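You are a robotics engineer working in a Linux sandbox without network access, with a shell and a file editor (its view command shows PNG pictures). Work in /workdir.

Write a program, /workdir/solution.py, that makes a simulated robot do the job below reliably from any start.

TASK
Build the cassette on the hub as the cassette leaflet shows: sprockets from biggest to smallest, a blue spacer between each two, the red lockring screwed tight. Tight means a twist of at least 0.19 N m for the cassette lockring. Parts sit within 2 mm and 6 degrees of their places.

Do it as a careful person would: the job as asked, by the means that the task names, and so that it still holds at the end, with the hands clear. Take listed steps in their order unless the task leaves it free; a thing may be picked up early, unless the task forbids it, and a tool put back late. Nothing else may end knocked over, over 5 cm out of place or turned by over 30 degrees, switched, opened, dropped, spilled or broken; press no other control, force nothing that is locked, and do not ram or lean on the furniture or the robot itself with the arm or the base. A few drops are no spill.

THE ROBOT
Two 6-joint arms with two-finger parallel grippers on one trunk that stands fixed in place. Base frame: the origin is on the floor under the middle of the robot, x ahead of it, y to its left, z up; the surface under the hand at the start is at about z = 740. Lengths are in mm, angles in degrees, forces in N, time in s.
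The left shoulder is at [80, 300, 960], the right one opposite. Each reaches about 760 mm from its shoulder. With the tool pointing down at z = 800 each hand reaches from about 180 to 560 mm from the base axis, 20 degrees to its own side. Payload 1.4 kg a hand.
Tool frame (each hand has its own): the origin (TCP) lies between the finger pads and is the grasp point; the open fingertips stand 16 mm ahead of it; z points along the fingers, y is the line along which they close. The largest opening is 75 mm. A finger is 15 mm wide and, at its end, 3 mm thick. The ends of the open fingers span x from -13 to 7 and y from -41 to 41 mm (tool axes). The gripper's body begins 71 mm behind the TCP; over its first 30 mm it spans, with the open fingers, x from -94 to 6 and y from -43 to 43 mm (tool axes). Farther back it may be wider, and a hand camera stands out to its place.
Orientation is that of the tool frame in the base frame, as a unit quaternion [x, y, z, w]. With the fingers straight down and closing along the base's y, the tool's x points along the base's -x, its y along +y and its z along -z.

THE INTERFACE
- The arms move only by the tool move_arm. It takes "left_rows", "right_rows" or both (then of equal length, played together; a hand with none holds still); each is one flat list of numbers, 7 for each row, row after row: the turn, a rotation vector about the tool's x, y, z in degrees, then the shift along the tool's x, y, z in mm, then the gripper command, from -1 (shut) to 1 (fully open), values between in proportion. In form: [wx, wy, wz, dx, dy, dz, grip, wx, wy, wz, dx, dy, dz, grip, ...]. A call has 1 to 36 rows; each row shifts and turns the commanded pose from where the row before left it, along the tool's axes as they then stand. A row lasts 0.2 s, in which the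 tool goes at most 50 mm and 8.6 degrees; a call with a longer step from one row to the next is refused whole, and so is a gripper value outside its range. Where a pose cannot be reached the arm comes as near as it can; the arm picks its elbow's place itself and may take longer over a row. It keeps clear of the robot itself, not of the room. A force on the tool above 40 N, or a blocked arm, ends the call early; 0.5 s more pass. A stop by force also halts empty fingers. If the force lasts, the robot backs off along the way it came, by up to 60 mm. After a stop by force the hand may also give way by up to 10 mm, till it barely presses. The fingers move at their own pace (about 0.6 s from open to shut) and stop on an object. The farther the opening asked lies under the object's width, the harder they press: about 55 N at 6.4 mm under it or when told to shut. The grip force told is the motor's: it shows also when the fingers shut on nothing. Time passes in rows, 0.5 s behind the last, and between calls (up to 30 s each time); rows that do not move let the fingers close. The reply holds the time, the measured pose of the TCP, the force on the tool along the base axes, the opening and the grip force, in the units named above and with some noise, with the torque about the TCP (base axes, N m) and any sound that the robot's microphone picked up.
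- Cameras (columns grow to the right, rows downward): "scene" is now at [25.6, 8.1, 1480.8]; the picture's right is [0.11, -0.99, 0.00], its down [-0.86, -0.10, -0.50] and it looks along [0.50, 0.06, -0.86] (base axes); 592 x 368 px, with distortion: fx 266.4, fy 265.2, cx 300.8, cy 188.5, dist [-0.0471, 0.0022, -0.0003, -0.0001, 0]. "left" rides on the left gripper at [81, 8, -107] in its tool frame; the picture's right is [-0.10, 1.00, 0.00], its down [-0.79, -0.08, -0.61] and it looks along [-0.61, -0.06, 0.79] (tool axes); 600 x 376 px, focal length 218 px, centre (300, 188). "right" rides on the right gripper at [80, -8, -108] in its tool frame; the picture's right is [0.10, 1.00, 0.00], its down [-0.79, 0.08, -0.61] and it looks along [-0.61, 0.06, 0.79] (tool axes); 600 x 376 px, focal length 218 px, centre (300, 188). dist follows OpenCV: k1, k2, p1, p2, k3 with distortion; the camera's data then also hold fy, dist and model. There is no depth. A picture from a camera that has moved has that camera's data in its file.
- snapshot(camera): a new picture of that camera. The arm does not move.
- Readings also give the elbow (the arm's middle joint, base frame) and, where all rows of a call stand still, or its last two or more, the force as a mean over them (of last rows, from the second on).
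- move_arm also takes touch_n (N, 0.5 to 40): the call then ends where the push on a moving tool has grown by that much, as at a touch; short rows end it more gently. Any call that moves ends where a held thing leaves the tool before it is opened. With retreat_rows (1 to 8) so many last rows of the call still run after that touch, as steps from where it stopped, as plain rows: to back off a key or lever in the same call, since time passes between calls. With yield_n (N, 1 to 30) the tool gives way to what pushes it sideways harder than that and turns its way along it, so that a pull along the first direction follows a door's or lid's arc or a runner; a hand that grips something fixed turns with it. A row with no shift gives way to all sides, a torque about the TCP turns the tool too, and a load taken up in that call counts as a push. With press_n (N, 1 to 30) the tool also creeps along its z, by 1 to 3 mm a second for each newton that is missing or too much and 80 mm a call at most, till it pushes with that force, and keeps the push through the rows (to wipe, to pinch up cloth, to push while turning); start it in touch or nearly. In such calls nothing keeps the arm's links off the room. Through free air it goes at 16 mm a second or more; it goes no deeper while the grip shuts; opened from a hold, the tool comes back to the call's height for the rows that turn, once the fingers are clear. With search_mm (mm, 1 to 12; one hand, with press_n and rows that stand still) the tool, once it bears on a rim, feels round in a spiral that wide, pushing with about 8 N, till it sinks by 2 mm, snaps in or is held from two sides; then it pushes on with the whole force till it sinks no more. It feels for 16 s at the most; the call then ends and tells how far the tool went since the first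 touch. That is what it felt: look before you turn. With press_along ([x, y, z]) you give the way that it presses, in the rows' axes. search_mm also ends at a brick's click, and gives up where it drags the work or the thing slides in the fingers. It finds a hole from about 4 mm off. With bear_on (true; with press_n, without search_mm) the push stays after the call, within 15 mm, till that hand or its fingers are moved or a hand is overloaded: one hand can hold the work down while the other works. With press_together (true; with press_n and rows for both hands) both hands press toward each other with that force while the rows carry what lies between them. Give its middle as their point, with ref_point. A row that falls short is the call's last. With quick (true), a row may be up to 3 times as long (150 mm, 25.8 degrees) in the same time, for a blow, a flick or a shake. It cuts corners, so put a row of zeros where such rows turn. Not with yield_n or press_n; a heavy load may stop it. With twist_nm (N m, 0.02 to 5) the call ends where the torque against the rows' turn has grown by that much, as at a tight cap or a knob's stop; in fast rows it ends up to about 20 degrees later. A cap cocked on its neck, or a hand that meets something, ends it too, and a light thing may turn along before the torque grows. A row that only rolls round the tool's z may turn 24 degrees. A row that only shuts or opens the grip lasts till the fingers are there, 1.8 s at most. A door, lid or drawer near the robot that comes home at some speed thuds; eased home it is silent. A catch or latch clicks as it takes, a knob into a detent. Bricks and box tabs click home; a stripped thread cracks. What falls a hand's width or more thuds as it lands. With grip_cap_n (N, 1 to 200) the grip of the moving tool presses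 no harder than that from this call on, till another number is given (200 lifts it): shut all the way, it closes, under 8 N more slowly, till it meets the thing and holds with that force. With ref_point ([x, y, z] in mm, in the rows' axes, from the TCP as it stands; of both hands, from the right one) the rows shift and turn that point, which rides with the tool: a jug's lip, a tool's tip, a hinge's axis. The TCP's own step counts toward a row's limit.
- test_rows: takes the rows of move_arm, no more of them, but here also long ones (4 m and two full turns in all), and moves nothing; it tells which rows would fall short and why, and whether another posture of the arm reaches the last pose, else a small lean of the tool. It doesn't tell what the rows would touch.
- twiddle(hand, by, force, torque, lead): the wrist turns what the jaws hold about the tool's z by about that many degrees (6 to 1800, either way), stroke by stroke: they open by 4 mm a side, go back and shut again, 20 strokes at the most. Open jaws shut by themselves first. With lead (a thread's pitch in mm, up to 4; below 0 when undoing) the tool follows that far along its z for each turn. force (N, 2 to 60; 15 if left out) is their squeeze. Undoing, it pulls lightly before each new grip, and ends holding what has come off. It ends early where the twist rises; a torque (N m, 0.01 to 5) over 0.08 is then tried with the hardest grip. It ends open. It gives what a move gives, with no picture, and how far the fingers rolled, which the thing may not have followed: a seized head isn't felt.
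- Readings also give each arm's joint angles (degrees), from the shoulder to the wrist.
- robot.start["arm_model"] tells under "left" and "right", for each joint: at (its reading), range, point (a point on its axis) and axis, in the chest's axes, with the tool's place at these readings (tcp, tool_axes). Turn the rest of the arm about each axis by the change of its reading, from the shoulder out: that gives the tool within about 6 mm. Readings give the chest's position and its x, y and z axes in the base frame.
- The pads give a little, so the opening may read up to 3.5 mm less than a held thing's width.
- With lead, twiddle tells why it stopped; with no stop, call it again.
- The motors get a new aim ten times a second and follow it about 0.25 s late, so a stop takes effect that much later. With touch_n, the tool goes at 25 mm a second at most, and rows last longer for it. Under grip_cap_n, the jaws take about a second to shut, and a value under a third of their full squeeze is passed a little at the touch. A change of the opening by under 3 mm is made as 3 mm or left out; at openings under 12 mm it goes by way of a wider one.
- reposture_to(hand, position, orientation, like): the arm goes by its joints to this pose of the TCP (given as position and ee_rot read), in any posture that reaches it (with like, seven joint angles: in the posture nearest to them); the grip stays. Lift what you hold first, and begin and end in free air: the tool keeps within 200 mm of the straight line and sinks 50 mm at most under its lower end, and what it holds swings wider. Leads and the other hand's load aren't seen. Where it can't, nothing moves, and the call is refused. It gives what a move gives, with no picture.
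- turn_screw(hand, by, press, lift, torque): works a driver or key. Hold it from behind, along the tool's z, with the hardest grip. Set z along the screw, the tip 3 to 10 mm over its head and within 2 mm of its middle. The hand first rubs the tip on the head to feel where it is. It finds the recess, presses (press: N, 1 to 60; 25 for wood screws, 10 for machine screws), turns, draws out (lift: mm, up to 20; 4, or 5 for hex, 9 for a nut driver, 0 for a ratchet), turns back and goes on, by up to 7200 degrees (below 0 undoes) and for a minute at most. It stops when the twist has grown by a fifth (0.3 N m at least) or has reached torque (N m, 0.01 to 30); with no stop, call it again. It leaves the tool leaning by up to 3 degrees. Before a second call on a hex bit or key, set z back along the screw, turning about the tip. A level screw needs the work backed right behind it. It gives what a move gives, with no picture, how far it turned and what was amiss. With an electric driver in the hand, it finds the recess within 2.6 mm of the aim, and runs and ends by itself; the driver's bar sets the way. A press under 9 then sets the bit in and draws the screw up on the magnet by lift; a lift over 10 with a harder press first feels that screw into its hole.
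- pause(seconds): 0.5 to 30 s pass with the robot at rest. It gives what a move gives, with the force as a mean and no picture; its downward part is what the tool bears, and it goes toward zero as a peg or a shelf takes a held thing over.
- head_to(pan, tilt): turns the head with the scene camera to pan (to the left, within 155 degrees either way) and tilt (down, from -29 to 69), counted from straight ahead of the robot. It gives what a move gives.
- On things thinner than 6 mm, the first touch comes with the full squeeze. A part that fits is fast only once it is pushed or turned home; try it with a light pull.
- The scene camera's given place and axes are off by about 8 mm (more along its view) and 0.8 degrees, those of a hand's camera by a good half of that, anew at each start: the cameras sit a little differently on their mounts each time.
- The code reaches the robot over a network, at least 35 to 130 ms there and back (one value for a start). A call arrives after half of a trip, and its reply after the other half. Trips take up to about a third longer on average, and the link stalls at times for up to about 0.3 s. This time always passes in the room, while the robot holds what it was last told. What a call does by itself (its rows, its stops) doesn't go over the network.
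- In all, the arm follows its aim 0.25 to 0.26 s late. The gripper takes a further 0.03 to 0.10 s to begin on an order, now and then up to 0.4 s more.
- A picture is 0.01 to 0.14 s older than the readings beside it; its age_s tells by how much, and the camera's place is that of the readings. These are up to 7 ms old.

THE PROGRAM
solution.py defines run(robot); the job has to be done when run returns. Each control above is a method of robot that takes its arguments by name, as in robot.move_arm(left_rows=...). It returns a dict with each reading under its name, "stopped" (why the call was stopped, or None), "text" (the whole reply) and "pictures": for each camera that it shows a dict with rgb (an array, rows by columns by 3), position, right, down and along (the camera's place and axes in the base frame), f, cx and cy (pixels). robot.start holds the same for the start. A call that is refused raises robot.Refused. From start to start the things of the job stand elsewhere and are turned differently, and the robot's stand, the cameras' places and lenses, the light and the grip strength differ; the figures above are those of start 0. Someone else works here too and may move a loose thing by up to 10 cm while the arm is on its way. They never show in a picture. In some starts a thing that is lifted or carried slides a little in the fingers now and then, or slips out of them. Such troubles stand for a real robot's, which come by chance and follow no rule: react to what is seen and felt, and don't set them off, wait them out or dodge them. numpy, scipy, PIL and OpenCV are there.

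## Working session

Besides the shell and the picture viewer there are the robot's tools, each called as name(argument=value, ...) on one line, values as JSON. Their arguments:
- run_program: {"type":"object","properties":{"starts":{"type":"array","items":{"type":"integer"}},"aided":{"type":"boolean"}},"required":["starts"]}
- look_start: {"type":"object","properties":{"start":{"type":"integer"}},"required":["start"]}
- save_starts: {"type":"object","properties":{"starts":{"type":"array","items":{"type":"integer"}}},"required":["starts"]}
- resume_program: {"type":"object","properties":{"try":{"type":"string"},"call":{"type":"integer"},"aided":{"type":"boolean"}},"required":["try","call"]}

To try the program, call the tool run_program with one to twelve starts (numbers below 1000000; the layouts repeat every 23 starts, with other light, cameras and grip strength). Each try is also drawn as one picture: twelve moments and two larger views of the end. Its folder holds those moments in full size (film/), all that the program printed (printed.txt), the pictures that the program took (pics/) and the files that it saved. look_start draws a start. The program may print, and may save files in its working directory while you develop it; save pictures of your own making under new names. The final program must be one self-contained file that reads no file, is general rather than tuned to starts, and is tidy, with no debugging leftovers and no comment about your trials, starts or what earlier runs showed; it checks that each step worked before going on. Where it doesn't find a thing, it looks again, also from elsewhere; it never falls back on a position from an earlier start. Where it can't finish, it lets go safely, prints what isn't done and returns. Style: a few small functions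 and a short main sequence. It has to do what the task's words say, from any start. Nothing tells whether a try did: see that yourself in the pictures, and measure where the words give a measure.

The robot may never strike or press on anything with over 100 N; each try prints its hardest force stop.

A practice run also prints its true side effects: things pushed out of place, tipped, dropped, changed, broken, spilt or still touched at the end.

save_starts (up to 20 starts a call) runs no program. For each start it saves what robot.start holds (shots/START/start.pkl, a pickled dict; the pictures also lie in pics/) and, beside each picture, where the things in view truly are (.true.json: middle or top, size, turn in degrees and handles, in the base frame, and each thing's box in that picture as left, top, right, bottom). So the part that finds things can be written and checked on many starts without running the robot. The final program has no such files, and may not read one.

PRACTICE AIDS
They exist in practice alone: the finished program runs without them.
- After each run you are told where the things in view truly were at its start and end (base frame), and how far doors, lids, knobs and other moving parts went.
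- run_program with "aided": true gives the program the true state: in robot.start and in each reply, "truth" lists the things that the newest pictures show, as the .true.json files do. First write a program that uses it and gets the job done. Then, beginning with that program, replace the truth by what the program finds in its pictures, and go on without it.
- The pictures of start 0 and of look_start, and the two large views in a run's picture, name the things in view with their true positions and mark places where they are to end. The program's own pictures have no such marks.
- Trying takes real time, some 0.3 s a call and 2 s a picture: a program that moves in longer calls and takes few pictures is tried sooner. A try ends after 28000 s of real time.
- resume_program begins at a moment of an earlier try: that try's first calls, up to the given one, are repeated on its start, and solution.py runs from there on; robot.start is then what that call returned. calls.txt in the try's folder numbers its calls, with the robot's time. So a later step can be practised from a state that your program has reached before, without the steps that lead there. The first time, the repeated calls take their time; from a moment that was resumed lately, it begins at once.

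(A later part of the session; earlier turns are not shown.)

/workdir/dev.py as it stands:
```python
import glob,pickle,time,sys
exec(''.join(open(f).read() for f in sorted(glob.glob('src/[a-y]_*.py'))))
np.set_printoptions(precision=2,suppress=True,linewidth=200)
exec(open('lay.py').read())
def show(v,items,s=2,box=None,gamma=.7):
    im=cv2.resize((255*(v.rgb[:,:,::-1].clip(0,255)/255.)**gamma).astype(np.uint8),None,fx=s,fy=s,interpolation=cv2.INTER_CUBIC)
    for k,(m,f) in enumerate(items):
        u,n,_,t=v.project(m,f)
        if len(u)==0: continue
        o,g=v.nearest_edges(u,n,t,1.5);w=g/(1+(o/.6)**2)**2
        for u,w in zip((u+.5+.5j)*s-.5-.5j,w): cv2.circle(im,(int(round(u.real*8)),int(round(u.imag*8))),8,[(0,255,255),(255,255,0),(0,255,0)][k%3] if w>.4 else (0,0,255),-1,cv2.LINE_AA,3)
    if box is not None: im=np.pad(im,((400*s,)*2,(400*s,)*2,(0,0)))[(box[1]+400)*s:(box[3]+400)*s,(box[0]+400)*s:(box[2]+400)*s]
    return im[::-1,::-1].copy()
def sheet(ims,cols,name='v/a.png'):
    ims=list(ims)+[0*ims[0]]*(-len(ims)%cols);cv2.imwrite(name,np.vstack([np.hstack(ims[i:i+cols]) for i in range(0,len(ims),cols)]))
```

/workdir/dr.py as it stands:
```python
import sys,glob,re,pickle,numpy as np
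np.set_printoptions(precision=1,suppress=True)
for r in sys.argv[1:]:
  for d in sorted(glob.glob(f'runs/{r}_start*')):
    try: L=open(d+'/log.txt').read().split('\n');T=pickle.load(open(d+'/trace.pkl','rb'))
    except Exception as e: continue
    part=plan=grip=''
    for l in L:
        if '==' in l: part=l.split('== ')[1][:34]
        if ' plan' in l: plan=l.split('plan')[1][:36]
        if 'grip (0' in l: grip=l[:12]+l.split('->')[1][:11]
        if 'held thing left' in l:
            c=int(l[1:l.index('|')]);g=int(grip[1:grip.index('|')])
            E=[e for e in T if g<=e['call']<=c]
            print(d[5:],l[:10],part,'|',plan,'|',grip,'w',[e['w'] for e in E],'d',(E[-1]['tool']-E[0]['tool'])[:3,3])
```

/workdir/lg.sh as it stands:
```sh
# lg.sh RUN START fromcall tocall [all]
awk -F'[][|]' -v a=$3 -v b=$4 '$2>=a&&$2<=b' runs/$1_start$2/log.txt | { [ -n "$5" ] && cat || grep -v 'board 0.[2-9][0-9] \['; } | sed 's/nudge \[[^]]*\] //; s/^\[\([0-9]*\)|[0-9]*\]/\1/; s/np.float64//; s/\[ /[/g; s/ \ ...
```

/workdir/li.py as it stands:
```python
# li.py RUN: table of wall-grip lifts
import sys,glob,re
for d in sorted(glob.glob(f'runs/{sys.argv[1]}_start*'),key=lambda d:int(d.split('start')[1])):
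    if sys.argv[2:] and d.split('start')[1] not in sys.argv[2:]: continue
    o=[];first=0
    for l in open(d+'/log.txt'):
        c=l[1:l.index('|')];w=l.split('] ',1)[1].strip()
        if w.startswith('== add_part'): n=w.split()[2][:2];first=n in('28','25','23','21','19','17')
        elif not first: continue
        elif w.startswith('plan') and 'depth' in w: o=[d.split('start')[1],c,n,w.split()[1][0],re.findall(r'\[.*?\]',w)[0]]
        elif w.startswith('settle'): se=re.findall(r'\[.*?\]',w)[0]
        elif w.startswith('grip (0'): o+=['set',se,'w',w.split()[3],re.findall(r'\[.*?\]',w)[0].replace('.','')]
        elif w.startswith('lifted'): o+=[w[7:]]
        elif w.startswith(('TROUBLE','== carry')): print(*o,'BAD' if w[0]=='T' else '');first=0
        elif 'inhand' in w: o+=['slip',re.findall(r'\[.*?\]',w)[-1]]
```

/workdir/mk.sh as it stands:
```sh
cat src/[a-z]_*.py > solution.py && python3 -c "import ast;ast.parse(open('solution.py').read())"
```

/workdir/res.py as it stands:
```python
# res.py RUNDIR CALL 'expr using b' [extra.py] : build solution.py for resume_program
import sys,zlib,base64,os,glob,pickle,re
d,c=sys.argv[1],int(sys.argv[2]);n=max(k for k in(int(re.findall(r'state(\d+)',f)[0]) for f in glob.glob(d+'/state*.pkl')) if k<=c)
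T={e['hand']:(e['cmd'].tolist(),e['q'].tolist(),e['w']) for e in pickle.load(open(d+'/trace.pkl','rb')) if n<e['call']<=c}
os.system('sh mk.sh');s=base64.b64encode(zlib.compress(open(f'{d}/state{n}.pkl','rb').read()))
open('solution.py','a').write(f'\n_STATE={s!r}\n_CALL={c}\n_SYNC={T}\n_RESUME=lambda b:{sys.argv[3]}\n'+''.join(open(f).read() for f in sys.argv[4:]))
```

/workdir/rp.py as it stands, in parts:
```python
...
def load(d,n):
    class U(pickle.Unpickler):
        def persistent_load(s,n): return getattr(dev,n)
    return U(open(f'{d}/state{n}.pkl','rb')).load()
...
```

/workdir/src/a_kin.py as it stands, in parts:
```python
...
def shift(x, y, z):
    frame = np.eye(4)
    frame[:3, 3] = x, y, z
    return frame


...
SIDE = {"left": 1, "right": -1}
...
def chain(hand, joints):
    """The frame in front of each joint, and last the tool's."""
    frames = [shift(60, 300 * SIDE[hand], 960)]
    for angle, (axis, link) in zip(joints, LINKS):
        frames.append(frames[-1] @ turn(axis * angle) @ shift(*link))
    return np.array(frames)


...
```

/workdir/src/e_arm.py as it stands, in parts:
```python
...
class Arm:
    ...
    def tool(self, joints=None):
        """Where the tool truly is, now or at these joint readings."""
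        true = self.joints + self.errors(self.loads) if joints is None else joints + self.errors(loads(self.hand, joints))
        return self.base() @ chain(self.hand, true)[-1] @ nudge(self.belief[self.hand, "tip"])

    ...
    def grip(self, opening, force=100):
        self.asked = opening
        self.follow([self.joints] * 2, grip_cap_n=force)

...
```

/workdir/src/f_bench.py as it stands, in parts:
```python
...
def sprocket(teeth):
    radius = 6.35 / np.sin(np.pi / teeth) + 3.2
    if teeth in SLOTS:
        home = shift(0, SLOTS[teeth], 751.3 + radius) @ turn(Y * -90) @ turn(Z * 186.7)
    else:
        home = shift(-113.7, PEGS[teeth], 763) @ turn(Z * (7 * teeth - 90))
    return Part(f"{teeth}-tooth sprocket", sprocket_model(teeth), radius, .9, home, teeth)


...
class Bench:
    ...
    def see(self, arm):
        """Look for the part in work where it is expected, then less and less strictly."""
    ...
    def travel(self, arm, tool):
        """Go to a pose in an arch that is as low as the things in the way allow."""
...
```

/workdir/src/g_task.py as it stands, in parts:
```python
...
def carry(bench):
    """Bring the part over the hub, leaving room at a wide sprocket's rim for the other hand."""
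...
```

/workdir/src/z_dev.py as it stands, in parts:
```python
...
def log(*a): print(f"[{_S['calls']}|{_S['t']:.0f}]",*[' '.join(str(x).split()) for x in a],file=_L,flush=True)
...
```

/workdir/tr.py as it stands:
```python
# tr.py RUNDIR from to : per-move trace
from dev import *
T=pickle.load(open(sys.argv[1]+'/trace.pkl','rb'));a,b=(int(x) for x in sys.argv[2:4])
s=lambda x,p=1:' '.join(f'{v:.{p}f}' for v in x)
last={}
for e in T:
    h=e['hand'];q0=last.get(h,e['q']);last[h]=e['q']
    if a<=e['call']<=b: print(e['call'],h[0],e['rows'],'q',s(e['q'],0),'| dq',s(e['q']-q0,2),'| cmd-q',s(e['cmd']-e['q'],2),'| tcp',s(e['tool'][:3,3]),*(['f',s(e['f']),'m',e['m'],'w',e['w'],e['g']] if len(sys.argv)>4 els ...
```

```bash
cd /workdir && for s in 0 1 2 3 4 5 6 7 8 9 10 13; do echo "S$s: $(grep -c '== take' runs/022_start$s/log.txt) $(grep 'END' runs/022_start$s/log.txt)"; grep 'TROUBLE\|EXC' runs/022_start$s/log.txt | sed "s/[(),']//g; s/Trouble//; s/-tooth sprocket//; s/TROUBLE//" | cut -c1-170 | head -4; done
```

```text
S0: 0 [1079|1527] END real 7801 cpu 142
[632|935]  spacer 7 [step 948 put_on 891 thread_on 875] "it doesnt go onto the hub"
[725|1057]  14 [step 948 put_on 891 thread_on 875] "it doesnt go onto the hub"
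[832|1190]  spacer 8 [step 948 put_on 891 thread_on 875] "it doesnt go onto the hub"
[927|1315]  13 [step 948 put_on 891 thread_on 875] "it doesnt go onto the hub"
S1: 0 [341|556] END real 819 cpu 72
[242|382]  21 [step 947 hand_over 821 travel 666 follow 488 send 479] the right arm stopped: stopped in row 8 right hand: the held thing left the tool; the commanded pose
[298|468]  19 [step 947 hand_over 821 travel 666 follow 488 send 479] the left arm stopped: stopped in row 9 left hand: the held thing left the tool; the commanded pose i
[309|491]  spacer 5 [step 946 take 774] it is not where it was
[320|516]  17 [step 946 take 774] it is not where it was
S2: 0 [528|811] END real 1537 cpu 86
[367|576]  19 [step 947 hand_over 821 travel 666 follow 488 send 479] the left arm stopped: stopped in row 10 left hand: the held thing left the tool; the commanded pose 
[378|599]  spacer 5 [step 946 take 774] it is not where it was
[405|642]  17 [step 947 hand_over 821 travel 666 follow 488 send 479] the right arm stopped: stopped in row 13 right hand: the held thing left the tool; the commanded pos
[507|773]  spacer 6 [step 948 put_on 891 thread_on 875] "it doesnt go onto the hub"
S3: 0 [876|1310] END real 6115 cpu 132
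[505|777]  15 [step 948 put_on 904] it has not slid down to its place
[570|874]  14 [step 948 put_on 904] it has not slid down to its place
[654|989]  spacer 8 [step 948 put_on 891 thread_on 875] "it doesnt go onto the hub"
[729|1096]  13 [step 948 put_on 891 thread_on 875] "it doesnt go onto the hub"
S4: 0 [818|1212] END real 4146 cpu 124
[238|394]  21 [step 947 hand_over 821 travel 666 follow 488 send 479] the left arm stopped: stopped in row 10 left hand: the held thing left the tool; the commanded pose 
[675|1011]  13 [step 948 put_on 891 thread_on 875] "it doesnt go onto the hub"
S5: 0 [703|1011] END real 2950 cpu 112
[242|380]  21 [step 946 take 771 travel 667] the left hand has no free way
[375|572]  17 [step 946 take 784 see_held 793] it is not in the fingers
S6: 0 [236|388] END real 718 cpu 49
[233|384]  21 [step 946 take 771 travel 666 follow 488 send 479] the left arm stopped: out of reach
[236|388] EXC [run 1049 _run 1035 _skipping 1046 park 674 travel 667] the left hand has no free way
S7: 0 [661|1018] END real 2271 cpu 118
[651|1001]  lockring [step 946 take 784 see_held 793] it is not in the fingers
S8: 0 [311|525] END real 862 cpu 59
[162|270]  spacer 2 [step 948 put_on 891 thread_on 870 see_held 793] it is not in the fingers
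[213|355]  23 [step 948 put_on 904] it has not slid down to its place
[241|408]  spacer 3 [step 948 put_on 891 thread_on 870 see_held 793] it is not in the fingers
[263|449]  21 [step 947 hand_over 821 travel 666 follow 488 send 479] the right arm stopped: stopped in row 13 right hand: the held thing left the tool; the commanded pos
S9: 0 [758|1138] END real 3526 cpu 119
[613|940]  13 [step 948 put_on 891 thread_on 875] "it doesnt go onto the hub"
S10: 0 [838|1244] END real 5451 cpu 122
[238|394]  21 [step 946 take 784 see_held 793] it is not in the fingers
[527|828]  spacer 7 [step 948 put_on 891 thread_on 875] "it doesnt go onto the hub"
[625|957]  14 [step 948 put_on 891 thread_on 875] "it doesnt go onto the hub"
[728|1086]  spacer 8 [step 948 put_on 891 thread_on 875] "it doesnt go onto the hub"
S13: 0 [832|1162] END real 4065 cpu 126
[99|168]  25 [step 947 hand_over 826 travel 666 follow 488 send 479] the right arm stopped: stopped in row 13 left hand: the held thing left the tool; the commanded pose 
[668|951]  13 [step 948 put_on 891 thread_on 875] "it doesnt go onto the hub"
```

```bash
cd /workdir && sed -i "s/if 'grip (0' in l:/if 'grip (0' in l or ('grip' in l and '(0,' in l):/; s/        if 'held thing left' in l:/        if 'held thing left' in l and '!!' in l and grip:/" dr.py && python3 dr.py 020 022 023 024 | sed 's/-tooth sprocket//; s/  */ /g' | cut -c1-200; python3 li.py 022 | head -70
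```

```text
020_start13 [100|162] hand_over 25 | left [-35.4 -10. ] [ 38. 44.9 122. | [97|153] gri 37.5 51.9 w [37.5, 37.3, 0.0] d [ -51.7 -308. 138.5]
022_start1 [242|382] hand_over 21 | right [-34.6 15. ] [ 21.4 51.8 112. | [239|377] gr 30.3 59.7 w [30.3, 27.9, 0.0] d [-19.3 9. 95. ]
022_start1 [298|468] hand_over 19 | left [-27. -15.] [ -5. 45.5 122.9 - | [295|462] gr 24.5 59.7 w [24.5, 23.1, 0.0] d [-17.6 -29.2 110.2]
022_start13 [99|168] ! hand_over 25 | [-16.8 16.6 90.4 42.5 -31.5 6.8] [ | [94|157] gri 37.5 51.1 w [37.5, 35.9, 35.9, 24.6] d [-171.1 -588.9 91.1]
022_start2 [367|576] hand_over 19 | left [-27.5 -10. ] [-14.6 54. 106.2 | [364|570] gr 25.1 58.3 w [25.1, 23.9, 0.0] d [-18.7 -39.4 125.4]
022_start2 [405|642] hand_over 17 | right [-27.5 10. ] [ -0.5 52.3 119. | [402|636] gr 21.4 57.9 w [21.4, 21.4, 0.0] d [-48.1 82.5 106.2]
022_start4 [238|394] hand_over 21 | left [-27. -15.] [-53.1 69.9 49.6 7 | [235|388] gr 28.5 53.7 w [28.5, 28.1, 0.0] d [-18.9 14.8 157. ]
022_start8 [263|449] hand_over 21 | right [-34.6 15. ] [ 23.3 53.1 106. | [260|442] gr 30.6 50.9 w [30.6, 29.0, 0.0] d [-52.1 33.5 144.4]
024_start13 [509|1806] carry 23 | right [-25.6 10. ] depth 14.8 [ 0.5 | [506|1800] g 35.1 51.9 w [35.1, 35.1, 0.0] d [-30.9 124. 81.4]
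024_start2 [446|1000] carry 21 | right [-33.5 20. ] depth 16.5 [ 9.7 | [443|993] gr 28.5 57.8 w [28.5, 28.5, 1.2] d [-49.7 49.9 130.2]
024_start3 [463|1237] carry 23 | right [-30. 0.] depth 12.0 [ 20.4 3 | [460|1231] g 35.5 54.0 w [35.5, 35.5, 0.0] d [ 5.8 40.5 87.9]
024_start4 [135|269] carry 25 | left [-19.7 -10. ] depth 15.2 [ 9.5 | [132|263] gr 39.4 52.2 w [39.4, 39.4, 0.0] d [ -6.6 -51.5 55.6]
024_start4 [391|716] regroup 21 | right [-20. 0.] depth 0.9 [ 24.8 68 | [390|714] gr 26.9 52.6 w [26.9, 0.0] d [ 3.6 1.5 20.4]
```

```bash
cd /workdir && cat > e1.py <<'E'
_save=lambda b:None
def probe(b):
    a=b.holder;a.grip(0,20);a.grip(0,20);b.see(a)
    carry(b)
    for k in range(6):
        b.travel(a,shift(0,200*(-1)**k,0)@a.tool());log('w',a.opening);b.see(a)
E
python3 res.py runs/024_start4 134 'probe(b)' e1.py
```

```text
(no output)
```

resume_program(try="024_start4", call=134)

```text
start 4: the program ran to its end; ended at 293 s after 17 calls; force stops 0; side effects: cs cog25 is still touched; picture: runs/028_start4/film.png
truly, at the start (base frame, mm): twenty-eight tooth sprocket middle [558.0, 98.0, 811.0], turned -92.0 degrees; cassette spacer middle [473.0, -144.0, 763.0], turned -92.0 degrees; twenty-five tooth sprocket middle [566.0, 346.0, 805.0], turned -92.0 degrees; cassette spacer middle [471.0, -219.0, 763.0], turned -92.0 degrees; twenty-three tooth sprocket middle [542.0, -361.0, 801.0], turned -92.0 degrees; cassette spacer middle [468.0, -294.0, 763.0], turned -92.0 degrees; twenty-one tooth sprocket middle [550.0, -120.0, 797.0], turned -92.0 degrees; cassette spacer middle [465.0, -369.0, 763.0], turned -92.0 degrees; nineteen tooth sprocket middle [562.0, 224.0, 793.0], turned -92.0 degrees; cassette spacer middle [398.0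, -141.0, 763.0], turned -92.0 degrees; seventeen tooth sprocket middle [546.0, -238.0, 789.0], turned -92.0 degrees; cassette spacer middle [396.0, -216.0, 763.0], turned -92.0 degrees; fifteen tooth sprocket middle [450.0, 276.0, 763.0], turned 13.0 degrees; cassette spacer middle [393.0, -291.0, 763.0], turned -92.0 degrees; fourteen tooth sprocket middle [453.0, 368.0, 763.0], turned 6.0 degrees; cassette spacer middle [390.0, -366.0, 763.0], turned -92.0 degrees
truly, at the end (base frame, mm): twenty-eight tooth sprocket middle [428.0, -12.0, 850.0], turned -92.0 degrees; cassette spacer middle [473.0, -144.0, 763.0], turned -92.0 degrees; twenty-five tooth sprocket middle [457.0, -9.0, 916.0], turned -93.0 degrees; cassette spacer middle [471.0, -219.0, 763.0], turned -92.0 degrees; twenty-three tooth sprocket middle [542.0, -361.0, 801.0], turned -92.0 degrees; cassette spacer middle [468.0, -294.0, 763.0], turned -92.0 degrees; twenty-one tooth sprocket middle [550.0, -120.0, 797.0], turned -92.0 degrees; cassette spacer middle [465.0, -369.0, 763.0], turned -92.0 degrees; nineteen tooth sprocket middle [562.0, 224.0, 793.0], turned -92.0 degrees; cassette spacer middle [428.0, -12.0, 852.0], turned -42.0 degrees; seventeen tooth sprocket middle [546.0, -238.0, 789.0], turned -92.0 degrees; cassette spacer middle [396.0, -216.0, 763.0], turned -92.0 degrees; fifteen tooth sprocket middle [450.0, 276.0, 763.0], turned 13.0 degrees; cassette spacer middle [393.0, -291.0, 763.0], turned -92.0 degrees; cassette spacer middle [390.0, -366.0, 763.0], turned -92.0 degrees; thirteen tooth sprocket middle [447.0, 186.0, 763.0], turned -1.0 degrees
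```

```bash
cd /workdir && sh lg.sh 028 4 0 999 | grep -v travel
```

```text
135 grip (0, 20) -> 39.4 22.3 q [9. 42. 117. -51. -28. 105.]
136 grip (0, 20) -> 39.4 21.6 q [9. 42. 117. -51. -28. 105.]
137 pic137 l board 0.20 FAIL [0. 0. 0.] hub 0.03 FAIL [0.2 0.3 -0.3]
137 part 0.62 at [5.5 249. 830.7] tilt [-57.3 0.] phase 16.8 inhand [-2.8 -32.5 9.3] [1.5 0.6 3.3]
137 == carry 25-tooth sprocket
139 part 0.69 ONHUB [29.8 2.4 921.] tilt [-0.1 -0.2] phase -0.5 inhand [-2.6 -32.5 9.3] [1.5 0.8 3.4]
140 w 39.4
141 part 0.69 at [-96.5 88.9 920.5] tilt [-0. -0.9] phase -0.6 inhand [-2.6 -32.5 9.2] [1.5 0.8 3.4]
142 w 39.4
143 part 0.68 ONHUB [29.3 3.4 919.5] tilt [-0.1 -1.3] phase -0.8 inhand [-2.6 -32.5 9.3] [1.5 0.8 3.4]
144 w 39.4
145 part 0.68 at [-98.6 90.1 918.3] tilt [-0.2 -1.5] phase -0.9 inhand [-2.6 -32.5 9.3] [1.5 0.8 3.4]
146 w 39.4
147 part 0.69 ONHUB [27.5 5.2 918.3] tilt [-0.6 -1.8] phase -0.9 inhand [-2.6 -32.5 9.2] [1.5 0.8 3.5]
148 w 39.4
149 part 0.70 at [-98.7 89.4 916.] tilt [-0.6 -2.] phase -1.0 inhand [-2.6 -32.5 9.3] [1.5 0.9 3.4]
150 w 39.4
151 part 0.70 ONHUB [28.6 4.3 915.9] tilt [-0.9 -2.1] phase -1.2 inhand [-2.6 -32.5 9.2] [1.5 0.9 3.5]
151 END real 34 cpu 4
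```

```bash
cd /workdir; sh lg.sh 024 0 212 219 | cut -c1-200; python3 tr.py runs/024_start0 213 219 f | cut -c1-230; sh lg.sh 022 6 229 236;  python3 tr.py runs/022_start6 231 234 | cut -c1-200; ls runs/024_start0/film
```

```text
212 sighting 0.73 [-125.6 -113.7 887.4] [-0.1 0.2]
212 travel l rise 0 4
214 FOUND 0.72 [-125.8 -113.5 887.7] [0. 0.2]
214 == pinch 25-tooth sprocket
214 plan right [65.2 49. 113.2 -68.1 -78.4 93.7]
214 travel l rise 0 3
215 travel r rise 0 27
216 !! move_arm ["right hand out of reach, approached as far as the arm can: row 25 (row 25: the arm would meet the robot's body; short by 3.0 mm and 1.0 degree
216 TROUBLE 25-tooth sprocket [('fit_part', 1225), ('pinch', 966), ('travel', 738), ('follow', 512), ('send', 503)] Trouble("the right arm's move ended early (o
216 == regroup 25-tooth sprocket
217 !! move_arm ['right hand out of reach, approached as far as the arm can: row 15 (row 15: joint 5, 6 at its end (1 is at the shoulder); short by 6.0 mm and 8
217 TROUBLE 25-tooth sprocket [('regroup', 1232), ('free_hands', 1211), ('withdraw', 1190), ('glide', 521), ('follow', 512), ('send', 503)] Trouble("the right a
217 == regroup 25-tooth sprocket
218 !! move_arm ["right hand out of reach, approached as far as the arm can: row 3 (row 3: the arm would meet the robot's body; short by 3.0 mm and 4.0 degrees)
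218 TROUBLE 25-tooth sprocket [('regroup', 1232), ('free_hands', 1211), ('withdraw', 1190), ('glide', 521), ('follow', 512), ('send', 503)] Trouble("the right a
218 == regroup 25-tooth sprocket
219 !! move_arm ["right hand out of reach, approached as far as the arm can: row 1 (row 1: the arm would meet the robot's body; short by 5.0 mm and 6.0 degrees)
219 TROUBLE 25-tooth sprocket [('regroup', 1232), ('free_hands', 1211), ('withdraw', 1190), ('glide', 521), ('follow', 512), ('send', 503)] Trouble("the right a
219 == regroup 25-tooth sprocket
213 l 4 q -37 38 39 93 -3 20 | dq -2.47 4.21 -6.90 2.98 0.34 -0.79 | cmd-q -0.55 1.03 -0.48 0.33 0.75 -0.42 | tcp -147.0 -79.0 974.5 f -5.2 4.5 -3.2 m [-0.06, -0.02, -0.02] w 75.1 0.1
215 l 3 q -37 39 40 93 -3 20 | dq -0.03 0.14 0.43 -0.08 0.00 0.60 | cmd-q -0.45 0.95 0.39 0.14 0.39 -0.06 | tcp -146.3 -77.6 972.4 f 0.6 0.4 0.7 m [-0.02, -0.04, 0.06] w 75.1 0.0
216 r 27 q 71 44 118 -60 -84 98 | dq 83.98 43.65 18.22 -127.33 -83.89 96.32 | cmd-q 0.68 4.06 -3.23 -4.38 -0.90 -0.29 | tcp -218.1 -92.7 892.2 f -1.5 -3.8 4.5 m [0.05, -0.02, 0.02] w 24.1 0.0
217 r 6 q 76 38 106 22 -88 112 | dq 5.20 -5.86 -11.71 82.51 -4.10 14.53 | cmd-q 1.37 14.72 -24.80 75.30 0.59 -230.24 | tcp -255.9 -102.3 851.9 f 1.9 3.4 -3.1 m [-0.54, 0.1, 0.02] w 24.1 0.1
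218 r 6 q 76 37 103 37 -88 109 | dq 0.48 -0.87 -2.84 14.79 -0.12 -3.66 | cmd-q 6.16 23.59 -27.90 64.79 5.57 -226.58 | tcp -263.2 -114.4 856.4 f -0.8 -5.8 3.2 m [-0.06, -0.06, -0.03] w 24.1 0.0
219 r 6 q 76 38 101 44 -88 113 | dq -0.00 1.09 -2.39 7.15 0.24 4.09 | cmd-q 6.72 20.57 -23.82 57.64 5.66 -230.68 | tcp -263.7 -115.2 855.6 f 0.6 -4.6 2.1 m [-0.15, -0.06, 0.03] w 24.1 0.0
229 grip (53.5,) -> 53.6 0.0 q [35. 41. 58. 72. 2. -6.]
231 part 0.49 ONHUB [-0.6 -0.4 861.2] tilt [-1. 0.2] phase 19.7
231 SEATED -0.01
231 == step 21-tooth sprocket
231 plan left [-27. -15.] [-55.8 74.8 40. 11.6 29.5 108.4]
231 travel r rise 0 18
232 travel l rise 80 30
233 !! move_arm ['left hand out of reach, approached as far as the arm can: row 26 (row 26: the arm would meet the other arm; short by 15.0 mm and 3.0 degrees)'
233 TROUBLE 21-tooth sprocket [('step', 946), ('take', 771), ('travel', 666), ('follow', 488), ('send', 479)] Trouble('the left arm stopped: out of reach')
234 grip (63.2,) -> 63.2 0.0 q [-57. 56. 59. 16. 31. 97.]
236 EXC [('run', 1049), ('_run', 1035), ('_skipping', 1046), ('park', 674), ('travel', 667)] Trouble('the left hand has no free way')
236 END real 718 cpu 49
232 r 18 q 5 2 97 66 1 3 | dq -30.27 -37.13 46.50 -14.57 -1.12 8.58 | cmd-q -0.13 -0.29 -0.27 0.04 0.21 -0.01 | tcp -166.5 -345.0 941.7
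233 l 30 q -57 55 59 16 31 97 | dq -55.71 51.62 -37.35 -50.08 33.98 92.22 | cmd-q -1.00 13.24 -9.40 -8.55 0.21 10.27 | tcp -47.8 -206.3 884.8
234 l 2 q -57 56 59 16 31 97 | dq -0.04 0.01 0.06 -0.30 -0.03 -0.02 | cmd-q -0.00 0.11 -0.05 0.01 0.04 -0.05 | tcp -47.8 -207.0 885.1
00_0s.png
01_16s.png
02_46s.png
03_69s.png
04_89s.png
05_147s.png
06_188s.png
07_233s.png
08_277s.png
09_344s.png
10_429s.png
11_496s.png
```

```bash
cd /workdir && python3 - <<'E'
from PIL import Image
im=Image.open('runs/024_start0/film.png');print(im.size);w,h=im.size
im.crop((0,int(h*.58),w,h)).resize((1400,int(h*.42*1400/w))).save('v/a.png')
E
```

```text
(1280, 1000)
```

View /workdir/v/a.png

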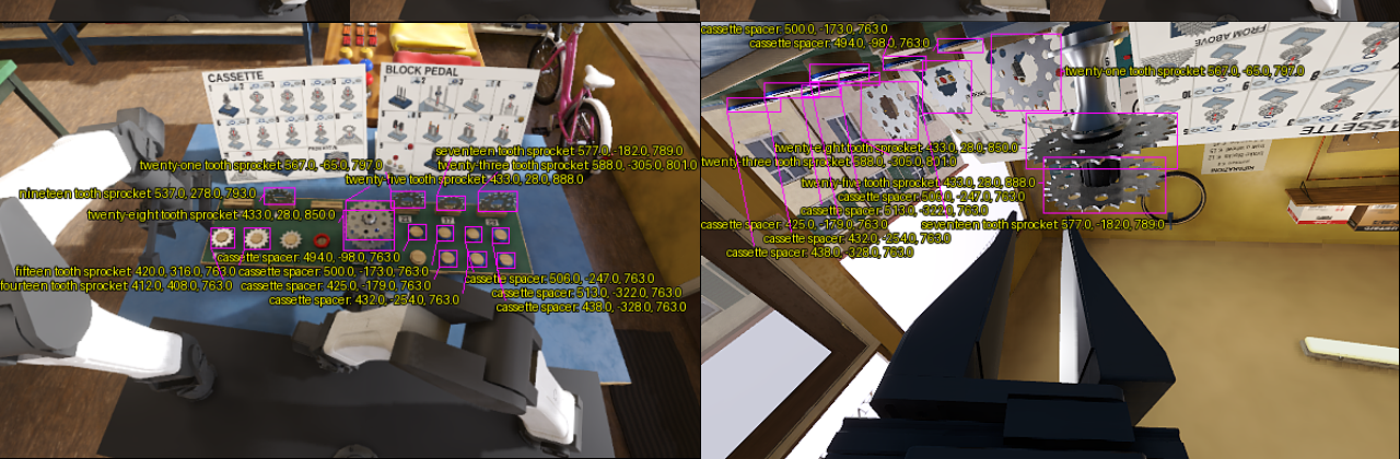

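```bash
cd /workdir && cat dev.py plan.py lay.py | cut -c1-260; cat > t12.py <<'E'
from dev import *
import glob
for d in sorted(glob.glob('runs/02[24]_start*')):
    T=pickle.load(open(d+'/trace.pkl','rb'));o=[]
    for h in SIDE:
        E=[e for e in T if e['hand']==h and abs(e['tool'][2,2])<.15]
        if not E: continue
        Q=np.array([e['q'] for e in E]);W=np.array([chain(h,q)[3,:3,3] for q in Q]);i=W[:,0].argmin()
        o+=[h[0],'J1',(Q[:,0]*SIDE[h]).min().round(),(Q[:,0]*SIDE[h]).max().round(),'J5',abs(Q[:,4]).max().round(),'J4',Q[:,3].min().round(),W[i].round()]
    print(d[5:],*o)
E
python3 t12.py
```

```text
import glob,pickle,time,sys
exec(''.join(open(f).read() for f in sorted(glob.glob('src/[a-y]_*.py'))))
np.set_printoptions(precision=2,suppress=True,linewidth=200)
exec(open('lay.py').read())
def show(v,items,s=2,box=None,gamma=.7):
    im=cv2.resize((255*(v.rgb[:,:,::-1].clip(0,255)/255.)**gamma).astype(np.uint8),None,fx=s,fy=s,interpolation=cv2.INTER_CUBIC)
    for k,(m,f) in enumerate(items):
        u,n,_,t=v.project(m,f)
        if len(u)==0: continue
        o,g=v.nearest_edges(u,n,t,1.5);w=g/(1+(o/.6)**2)**2
        for u,w in zip((u+.5+.5j)*s-.5-.5j,w): cv2.circle(im,(int(round(u.real*8)),int(round(u.imag*8))),8,[(0,255,255),(255,255,0),(0,255,0)][k%3] if w>.4 else (0,0,255),-1,cv2.LINE_AA,3)
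    if box is not None: im=np.pad(im,((400*s,)*2,(400*s,)*2,(0,0)))[(box[1]+400)*s:(box[3]+400)*s,(box[0]+400)*s:(box[2]+400)*s]
    return im[::-1,::-1].copy()
def sheet(ims,cols,name='v/a.png'):
    ims=list(ims)+[0*ims[0]]*(-len(ims)%cols);cv2.imwrite(name,np.vstack([np.hstack(ims[i:i+cols]) for i in range(0,len(ims),cols)]))
from dev import *
import dev;dev.log=lambda *a:None
def fake(s):
    r=type('R',(),{})();r.start=pickle.load(open(f'shots/{s}/start.pkl','rb'));x,y,a=LAY[s]
    b=Bench(r)
    for arm in b.arms.values(): arm.shoulder=inv(shift(x,y,0)@turn(Z*a))@arm.shoulder
    for arm in b.arms.values(): arm.note(chain(arm.hand,[SIDE[arm.hand]*20,0,90,70,0,0])[-1])
    return b
def cam(b,a):
    v=a.camera()[:3,3]-b.hub(SPLINE_TOP)[:3,3];return 'W%.0f/%.0f/%.0f%%'%(norm(v),np.degrees(np.arcsin(v[2]/norm(v))),100*len(b.visible(a,b.part.model,b.pose()))/len(b.part.model))
if __name__=='__main__':
  out=[]
  def fo(self,path,**k):
      d=abs(np.diff([self.joints,*path],axis=0)).max();self.note(chain(self.hand,in_range(path[-1]))[-1]);self.opening=self.asked or (1.6 if self.opening==24 or self.opening<2 else b.part.width)
      if d>14: out.append('JUMP%d'%d)
  Arm.follow=fo;Bench.see=Bench.look=lambda *a:True
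  def lg(*a):
      if 'travel' in a[0]: out.append(f'{a[1]}{a[3]}')
      if 'plan' in a[0]: out.append('t%.0fl%.0f'%tuple(abs(a[2]))+a[3][0]+a[3][6:] if len(a)>3 else 'J5=%.0f'%a[2][4])
  dev.log=lg
  for s in map(int,sys.argv[1:]):
    b=fake(s);t=time.time();out=[]
    while b.waiting:
        p=b.waiting[0];b.expect(p,p.frame,np.ones(6));out.append('| '+(str(p.teeth) if p.teeth else p.name[0]))
        try:
            take(b);carry(b)
            if p.wide:
                pinch(b);tk=b.holder;tk.other.asked=75;b.watch(tk.other,b.hub(SPLINE_TOP)[:3,3]);out.append(cam(b,tk.other));g=inv(b.pose())@tk.tool();f=best(placements(b,tk,g));T=b.hub(b.stack_top())@f@g;out.append('dr%.0fk%.0f'%(np.degrees(np.arccos(f[2,2]))
            elif b.holder.tool()[2,2]>-.89: b.holder.other.asked=75;b.watch(b.holder.other,b.hub(SPLINE_TOP)[:3,3]);out.append(cam(b,b.holder.other))
        except Trouble as e: out.append(f'!!{e}')
        b.expect(p,b.hub(b.stack_top()+1),SLIP);b.stack_up()
    print(s,' '.join(out),round(time.time()-t))
import json,numpy as np
LAY=[]
for s in range(17):
    T={}
    for c in ['scene','left','right']:
        for t in json.load(open(f'shots/{s}/pics/000_{c}.true.json'))['things']: T[(t['name'],tuple(t['centre']))]=t
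    S=np.array([k[1][:2] for k,t in T.items() if t['tilt']==90]); u=np.linalg.svd(S-S.mean(0))[2][0]; y=u*np.sign(u[1]); x=np.array([y[1],-y[0]])
    a=np.array([k[1][:2] for k in T if 'twenty-eight' in k[0]][0]); LAY.append((a[0],a[1],np.degrees(np.arctan2(x[1],x[0]))))
022_start0 l J1 -10.0 -1.0 J5 81.0 J4 -69.0 [335. 291. 914.] r J1 -16.0 -8.0 J5 78.0 J4 -64.0 [ 385. -241.  904.]
022_start1 l J1 -11.0 -4.0 J5 76.0 J4 -59.0 [366. 281. 953.] r J1 -12.0 -5.0 J5 78.0 J4 -64.0 [ 367. -271.  944.]
022_start10 l J1 -15.0 -8.0 J5 76.0 J4 -62.0 [376. 253. 883.] r J1 -12.0 -2.0 J5 82.0 J4 -62.0 [ 366. -281.  911.]
022_start13 l J1 -1.0 9.0 J5 82.0 J4 -68.0 [291. 334. 933.] r J1 -23.0 -14.0 J5 78.0 J4 -64.0 [ 372. -218.  894.]
022_start2 l J1 -20.0 -14.0 J5 73.0 J4 -59.0 [407. 207. 894.] r J1 -2.0 5.0 J5 79.0 J4 -60.0 [ 363. -321.  897.]
022_start3 l J1 -7.0 1.0 J5 79.0 J4 -66.0 [360. 300. 920.] r J1 -29.0 -9.0 J5 76.0 J4 -72.0 [ 335. -150.  873.]
022_start4 l J1 -14.0 -7.0 J5 78.0 J4 -63.0 [367. 260. 896.] r J1 -11.0 -1.0 J5 80.0 J4 -62.0 [ 358. -285.  953.]
022_start5 l J1 -8.0 21.0 J5 78.0 J4 -58.0 [347. 409. 883.] r J1 -14.0 -5.0 J5 79.0 J4 -63.0 [ 379. -260.  880.]
022_start6 l J1 -18.0 -12.0 J5 75.0 J4 -64.0 [366. 235. 896.] r J1 -5.0 4.0 J5 82.0 J4 -66.0 [ 337. -319.  950.]
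022_start7 l J1 -30.0 -14.0 J5 73.0 J4 -65.0 [319. 149. 892.] r J1 -7.0 13.0 J5 79.0 J4 -68.0 [ 371. -337.  933.]
022_start8 l J1 -8.0 4.0 J5 82.0 J4 -62.0 [360. 319. 902.] r J1 -15.0 -8.0 J5 79.0 J4 -59.0 [ 389. -249.  936.]
022_start9 l J1 -7.0 1.0 J5 77.0 J4 -64.0 [382. 291. 885.] r J1 -25.0 -9.0 J5 76.0 J4 -64.0 [ 350. -162.  878.]
024_start0 r J1 -77.0 -7.0 J5 88.0 J4 -60.0 [140.  31. 976.]
024_start1 l J1 -9.0 -2.0 J5 77.0 J4 -63.0 [361. 286. 893.] r J1 -58.0 -55.0 J5 74.0 J4 -61.0 [304.  85. 842.]
024_start10 l J1 -14.0 -8.0 J5 76.0 J4 -60.0 [377. 253. 907.] r J1 -10.0 -2.0 J5 78.0 J4 -67.0 [ 354. -283.  893.]
024_start13 r J1 -65.0 -14.0 J5 85.0 J4 -75.0 [265. 141. 845.]
024_start2 l J1 -33.0 3.0 J5 73.0 J4 -62.0 [325. 133. 907.] r J1 -2.0 6.0 J5 77.0 J4 -64.0 [ 356. -328.  894.]
024_start3 l J1 -6.0 1.0 J5 79.0 J4 -61.0 [378. 271. 926.] r J1 -18.0 -11.0 J5 68.0 J4 -63.0 [ 391. -235.  877.]
024_start4 l J1 -13.0 -6.0 J5 78.0 J4 -60.0 [377. 261. 890.] r J1 -9.0 -1.0 J5 81.0 J4 -66.0 [ 340. -285.  908.]
024_start5 l J1 -53.0 21.0 J5 83.0 J4 -63.0 [339. 212. 894.] r J1 -14.0 -5.0 J5 78.0 J4 -64.0 [ 368. -253.  903.]
024_start6 l J1 -17.0 12.0 J5 76.0 J4 -62.0 [342. 361. 878.] r J1 -5.0 4.0 J5 82.0 J4 -73.0 [ 323. -308.  916.]
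024_start7 l J1 -20.0 -15.0 J5 76.0 J4 -74.0 [447. 171. 848.] r J1 -12.0 4.0 J5 74.0 J4 -65.0 [ 363. -240.  877.]
024_start8 l J1 -8.0 -1.0 J5 76.0 J4 -62.0 [357. 291. 902.] r J1 -26.0 -8.0 J5 84.0 J4 -70.0 [ 321. -174.  889.]
024_start9
```

```bash
cd /workdir && sh lg.sh 024 3 100 127 | grep -v 'travel\|settle' | head -20; n=$(grep -m1 'add_part spacer 4' runs/024_start5/log.txt | sed 's/\[\([0-9]*\).*/\1/'); echo; sh lg.sh 024 5 $n $((n+110)) | grep -v 'travel\|settle\|TRUE' | cut -c1-135 | head -70
```

```text
100 grip (75,) -> 74.9 0.1 q [40. 47. 40. 65. 3. -1.]
100 TROUBLE spacer 1 [('fit_part', 1223), ('_carry', 1362)] Trouble('injected')
100 == regroup spacer 1
118 sighting 0.56 [-146.1 -341.9 743.5] [-0.1 2.7]
121 FOUND 0.11 [-145.2 -349. 742.5] [-0.1 -1.8]
123 sighting 0.38 [-80.7 23.6 763.5] [0.2 1.4]
126 FOUND 0.00 [-80.7 23.6 763.5] [0.2 1.4]

827 part 0.72 ONHUB [-0. -0.1 862.8] tilt [0. 0.2] phase -1.4
827 SEATED 0.07
827 == add_part spacer 4
827 plan right [-20. 0.] depth 5.5 [-6.3 23.9 113.8 20. -1.4 7.1]
830 part 0.55 at [-150.4 -468.9 762.9] tilt [0.1 0.5] phase 10.0
832 part 0.56 at [-150.1 -469. 762.7] tilt [0.1 0.] phase 10.0
837 part 0.51 at [-149.8 -469.1 762.5] tilt [-0.4 -0.1] phase 9.9
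840 grip (0,) -> 42.1 55.3 q [-6. 24. 114. 19. -1. 7.]
841 lifted [-4.1 0.1 30.5] 42.1
842 part 0.61 at [-154.8 -468.2 793.1] tilt [0.6 0.3] phase 9.9 inhand [2.7 -0.1 11.2] [0.4 0.5 -0.1]
842 == carry spacer 4
844 part 0.59 ONHUB [-0.9 1.7 919.2] tilt [-0.2 -0.1] phase 19.8 inhand [2.3 -0. 11.7] [0.3 0.3 -0.1]
844 == put_on spacer 4
846 part 0.60 ONHUB [-0.6 1.9 918.5] tilt [-0.4 -0.2] phase 19.7 inhand [2.1 -0.1 12.] [0.3 0.1 -0.1]
851 part 0.62 ONHUB [-3.7 -0.6 897.9] tilt [0.6 0.7] phase -19.5 inhand [2.2 -0. 11.9] [0.4 0.3 -0.2]
856 part 0.43 FAIL ONHUB [-2.9 -0.5 887.8] tilt [0.4 0.4] phase -19.8 inhand [2.2 -0. 11.9] [0.4 0.3 -0.2]
856 part 0.45 ONHUB [-3. -1.4 888.7] tilt [-1.2 0.5] phase -19.9 inhand [2.5 -0.6 10.7] [1.5 -0.9 -0.4]
861 spiral
862 part 0.41 FAIL ONHUB [-0. -2.1 887.7] tilt [-0.2 0.1] phase 19.7 inhand [2.5 -0.6 10.7] [1.5 -0.9 -0.4]
862 part 0.54 ONHUB [0.4 -1.1 886.4] tilt [1.4 -1.1] phase 19.8 inhand [2.1 -0.1 12.3] [-0.4 -0.5 0.2]
867 part 0.51 ONHUB [-2.4 -2.3 888.5] tilt [0.3 0.8] phase -19.9 inhand [2.2 -0.1 12.] [-0.1 -0.6 -0.]
872 spiral
873 part 0.55 ONHUB [-1.4 -0.9 886.7] tilt [-1. -0.4] phase -19.9 inhand [2.3 -0.2 11.8] [0.2 -1.6 -0.1]
878 part 0.48 ONHUB [-2.7 -1.3 889.6] tilt [0.3 0.5] phase 20.0 inhand [2.2 -0.3 12.] [0.3 -1.4 -0.1]
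883 spiral
884 part 0.51 ONHUB [-1.5 -0.4 886.7] tilt [-0.5 -0.3] phase -19.7 inhand [2.3 -0.2 12.] [0.3 -2. -0.1]
889 part 0.50 ONHUB [-2.8 -2.2 888.4] tilt [0.1 0.4] phase -20.0 inhand [2.2 -0.3 11.8] [0.5 -2.5 -0.2]
894 spiral
895 part 0.49 ONHUB [-1.3 -1.3 886.2] tilt [-1.4 -1.7] phase -19.8 inhand [2.1 -0.1 12.2] [0.3 -4.6 -0.2]
897 grip (54.1,) -> 54.2 0.1 q [39. 46. 44. 69. 2. 2.]
899 part 0.37 FAIL ONHUB [-0.1 0.2 865.] tilt [0. 0.] phase -19.8
899 part 0.38 FAIL ONHUB [-0.1 0.2 865.] tilt [0. 0.] phase -19.8
899 part 0.55 ONHUB [-0.9 -1.4 882.1] tilt [-16.8 -17.4] phase -19.4
909 part 0.06 FAIL ONHUB [0.1 0.1 865.] tilt [0. 0.] phase -19.3
909 part 0.07 FAIL ONHUB [0.1 0.1 865.] tilt [0. 0.] phase -19.3
909 part 0.27 ONHUB [14.7 -14.2 870.4] tilt [-20.2 -14.9] phase -17.8
919 part 0.14 FAIL ONHUB [-0.1 0. 865.] tilt [0. 0.] phase -17.8
919 part 0.22 FAIL ONHUB [-0.1 0. 865.] tilt [0. 0.] phase -17.8
919 part 0.34 ONHUB [3.7 -9.2 871.9] tilt [-9.4 -23.6] phase -19.6
919 TROUBLE spacer 4 [('fit_part', 1227), ('press_home', 1076)] Trouble("it doesn't slide down to its place")
919 == regroup spacer 4
937 sighting 0.58 [-65.9 -265.4 741.] [-3.1 -2.7]
```

```bash
cd /workdir && python3 tr.py runs/024_start5 843 878 f | cut -c1-175; sh lg.sh 024 5 844 900 all | grep 'pic\|TRUE' | cut -c1-120
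```

```text
843 r 25 q 40 44 42 71 1 3 | dq 45.75 25.16 -70.98 44.90 2.63 -4.20 | cmd-q -0.32 1.59 -1.71 0.21 0.52 -0.76 | tcp -128.9 -113.6 931.0 f -2.3 -1.0 -0.5 m [-0.06, 0.04, -0.04] 
847 r 3 q 39 44 46 67 1 3 | dq -0.14 0.44 4.66 -3.85 0.08 -0.32 | cmd-q -0.54 0.82 -1.39 0.47 0.58 -0.79 | tcp -129.6 -117.1 906.5 f 4.9 3.1 1.0 m [-0.01, 0.05, -0.05] w 42.1 
848 r 1 q 39 44 46 68 1 2 | dq -0.19 -0.18 -0.80 1.11 0.15 -0.38 | cmd-q -0.43 -0.24 -1.28 0.31 0.49 -0.50 | tcp -129.6 -118.8 911.3 f 8.2 7.8 1.1 m [-0.09, 0.05, -0.15] w 42.
849 r 1 q 39 44 46 68 1 3 | dq 0.17 0.11 0.05 -0.53 -0.12 0.37 | cmd-q -0.50 0.16 -1.33 0.04 0.27 0.27 | tcp -129.3 -116.4 910.5 f -0.1 0.3 -1.0 m [-0.05, 0.01, 0.04] w 42.1 5
850 r 1 q 39 44 46 68 2 2 | dq -0.16 -0.13 0.23 0.11 0.19 -0.38 | cmd-q -0.49 -0.22 -1.57 0.59 0.43 -0.45 | tcp -129.5 -118.0 910.3 f -3.9 -2.8 -2.6 m [0.05, -0.04, -0.03] w 4
852 r 1 q 39 43 49 65 2 3 | dq -0.07 -0.33 2.83 -3.01 -0.02 0.42 | cmd-q -0.64 -0.09 -1.18 0.49 0.01 0.29 | tcp -129.6 -116.9 900.3 f 8.6 7.5 1.6 m [-0.08, 0.03, 0.02] w 42.1 
853 r 1 q 39 43 49 65 1 3 | dq 0.04 0.00 0.20 -0.11 -0.20 -0.11 | cmd-q -0.72 1.26 -2.07 1.20 0.12 -0.56 | tcp -129.6 -117.5 899.3 f -1.3 -0.8 -0.1 m [0.05, 0.03, -0.02] w 42.
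854 r 1 q 39 44 49 65 2 3 | dq -0.05 0.19 -0.35 0.33 0.18 0.09 | cmd-q -0.74 1.07 -1.71 1.03 0.45 -0.37 | tcp -129.6 -117.5 899.4 f -0.6 -1.4 -0.7 m [-0.03, 0.02, -0.02] w 42.
855 r 1 q 39 44 49 65 1 3 | dq -0.02 -0.09 0.00 0.02 -0.14 -0.05 | cmd-q -0.75 0.18 -1.71 1.13 0.23 -0.63 | tcp -129.1 -118.0 900.1 f 3.1 3.3 0.5 m [0.01, 0.0, -0.03] w 42.1 5
857 r 1 q 38 44 47 67 3 3 | dq -0.72 0.34 -1.55 1.81 1.25 -0.08 | cmd-q -0.55 2.40 -2.83 1.60 0.52 -0.56 | tcp -128.0 -120.8 903.7 f -6.5 -5.5 -2.5 m [0.03, -0.08, -0.06] w 42
858 r 1 q 39 44 47 67 3 3 | dq 0.33 0.53 -0.12 0.02 0.10 0.01 | cmd-q -0.21 1.89 -2.70 1.58 0.52 -0.38 | tcp -130.0 -118.7 899.9 f -4.2 -4.0 -1.4 m [-0.04, -0.03, -0.14] w 42.
859 r 1 q 39 45 46 68 3 2 | dq -0.02 0.24 -0.76 0.70 -0.16 -0.06 | cmd-q -0.50 1.65 -1.94 0.88 0.51 -0.37 | tcp -129.5 -119.2 901.3 f -11.0 -9.8 -3.2 m [0.06, -0.03, 0.01] w 4
860 r 1 q 39 45 46 67 3 3 | dq -0.06 0.15 -0.38 -0.33 0.14 0.20 | cmd-q -0.39 1.50 -1.55 0.20 0.58 -0.35 | tcp -127.4 -117.3 902.2 f -9.2 -7.1 -2.5 m [0.0, -0.04, -0.02] w 42.
861 r 18 q 39 45 47 66 2 3 | dq 0.10 0.02 0.98 -1.02 -0.27 -0.06 | cmd-q -0.48 2.39 -0.10 1.13 -0.01 0.10 | tcp -127.4 -117.3 897.8 f 5.3 3.8 6.9 m [0.06, 0.0, 0.07] w 42.1 55
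863 r 1 q 40 45 46 68 0 3 | dq 0.85 -0.21 -0.54 1.44 -2.04 0.12 | cmd-q -0.28 -0.21 -1.10 0.29 -0.05 -0.43 | tcp -130.7 -118.4 902.3 f -5.2 -4.9 -3.7 m [0.07, 0.0, 0.05] w 42.
864 r 1 q 39 45 46 67 1 2 | dq -0.28 -0.08 0.19 -0.82 0.36 -0.39 | cmd-q -0.53 0.23 -1.29 0.15 0.45 -0.41 | tcp -127.6 -117.8 902.4 f 0.1 1.6 -0.7 m [-0.02, 0.01, -0.04] w 42.
865 r 1 q 40 44 47 67 1 3 | dq 0.20 -0.02 0.20 0.03 -0.04 0.45 | cmd-q -0.31 0.77 -1.49 0.90 -0.13 0.05 | tcp -129.7 -117.0 901.6 f 4.1 2.9 1.9 m [-0.01, 0.02, 0.03] w 42.1 54
866 r 1 q 39 45 47 67 1 2 | dq -0.13 0.05 0.03 0.12 -0.08 -0.36 | cmd-q -0.56 0.85 -1.53 0.83 0.10 -0.49 | tcp -129.1 -118.7 900.9 f -2.3 -1.2 -1.6 m [0.05, 0.0, -0.07] w 42.1
868 r 1 q 39 45 46 67 1 3 | dq -0.01 0.10 -0.49 -0.33 0.21 0.11 | cmd-q -0.72 0.71 -1.22 0.36 0.66 0.04 | tcp -127.5 -115.9 902.2 f 0.9 0.3 -1.1 m [-0.03, 0.0, 0.04] w 42.1 55
869 r 1 q 39 45 46 67 1 3 | dq -0.04 0.05 -0.05 0.38 0.02 -0.00 | cmd-q -0.72 0.63 -1.16 0.82 0.72 -0.29 | tcp -128.3 -117.0 901.8 f -3.3 -2.7 -0.3 m [-0.03, -0.15, -0.01] w 4
870 r 1 q 39 45 46 68 1 2 | dq -0.07 -0.18 -0.00 0.29 0.07 -0.06 | cmd-q -0.64 0.46 -1.16 0.06 0.72 -0.26 | tcp -128.7 -118.1 903.1 f -2.8 -2.2 -1.6 m [-0.02, -0.02, -0.02] w 
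871 r 1 q 39 45 46 67 1 3 | dq 0.09 0.03 0.14 -0.80 -0.02 0.05 | cmd-q -0.58 1.25 -1.30 0.48 0.78 -0.14 | tcp -127.3 -115.7 902.6 f 5.1 4.8 1.4 m [-0.07, 0.02, -0.01] w 42.1 5
872 r 20 q 39 44 48 66 1 3 | dq 0.08 -0.24 1.51 -0.96 0.09 0.10 | cmd-q -0.43 2.40 -0.38 1.10 -0.19 0.05 | tcp -129.6 -116.6 897.7 f -4.5 -3.7 2.8 m [0.06, -0.06, 0.06] w 42.1
874 r 1 q 39 45 45 69 2 3 | dq -0.30 0.98 -2.53 2.84 0.66 0.03 | cmd-q -0.58 1.90 -2.70 1.65 0.45 0.06 | tcp -129.8 -118.6 901.4 f -6.0 -4.4 -3.3 m [0.03, -0.08, -0.01] w 42.1
875 r 1 q 40 46 44 69 1 3 | dq 0.30 0.25 -0.78 0.70 -0.49 -0.01 | cmd-q -0.57 1.63 -1.93 1.08 0.10 -0.20 | tcp -130.7 -117.5 902.7 f 1.5 0.8 0.9 m [0.03, 0.04, 0.01] w 42.1 55
876 r 1 q 39 46 44 69 2 3 | dq -0.29 0.13 -0.16 0.12 0.48 -0.09 | cmd-q -0.61 1.51 -1.78 0.91 0.40 -0.10 | tcp -129.9 -118.3 902.4 f -5.3 -5.5 -1.4 m [-0.04, -0.01, 0.01] w 42
877 r 1 q 39 46 44 69 1 3 | dq 0.20 0.07 -0.01 -0.29 -0.40 0.13 | cmd-q -0.61 1.44 -1.77 0.60 0.16 0.03 | tcp -129.5 -117.0 902.0 f -9.2 -7.7 -3.4 m [0.11, -0.02, 0.05] w 42.1
844 pic844 r board 0.64 [0.7 -0.7 0.1] hub 0.44 [0.7 0.3 -0.2]
844 TRUE ([452.0, 19.0, 921.0], -43.0, 0)
845 pic845 r board 0.64 [0.1 -0.1 0.1] hub 0.44 [0.7 0.4 -0.3]
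846 pic846 r board 0.65 [0.1 -0.1 0.] hub 0.44 [0.7 0.4 -0.3]
846 TRUE ([452.0, 20.0, 920.0], -43.0, 0)
851 pic851 r board 0.64 [-0.9 0.9 -0.4] hub 0.43 [0.6 0.5 -0.4]
851 TRUE ([449.0, 17.0, 900.0], -42.0, 1)
856 pic856 r board 0.67 [-0.9 1. -0.2] hub 0.43 [0.6 0.5 -0.4]
856 TRUE ([449.0, 17.0, 889.0], -43.0, 1)
862 pic862 r board 0.67 [0.6 -0.2 1.1] hub 0.43 [0.7 0.5 -0.3]
862 TRUE ([452.0, 16.0, 889.0], -43.0, 1)
867 pic867 r board 0.67 [-0.4 0.1 -0.3] hub 0.43 [0.7 0.5 -0.3]
867 TRUE ([450.0, 15.0, 890.0], -43.0, 1)
873 pic873 r board 0.68 [0.9 -0.2 1.] hub 0.42 [0.7 0.4 -0.3]
873 TRUE ([451.0, 17.0, 889.0], -43.0, 1)
878 pic878 r board 0.68 [0.1 -0.1 -0.2] hub 0.43 [0.7 0.3 -0.3]
878 TRUE ([449.0, 17.0, 891.0], -43.0, 1)
884 pic884 r board 0.68 [-0.7 0.8 0.6] hub 0.43 [0.6 0.5 -0.3]
884 TRUE ([450.0, 17.0, 889.0], -42.0, 0)
889 pic889 r board 0.64 [-0.5 1.2 -0.6] hub 0.44 [0.6 0.5 -0.3]
889 TRUE ([449.0, 16.0, 890.0], -43.0, 1)
895 pic895 r board 0.66 [1.1 -1. 0.9] hub 0.44 [0.7 0.4 -0.3]
895 TRUE ([450.0, 16.0, 888.0], -43.0, 2)
899 pic899 r board 0.61 [-0.2 0.5 -0.3] hub 0.50 [0.7 0.5 -0.4]
899 TRUE ([451.0, 16.0, 884.0], -42.0, 29)
```

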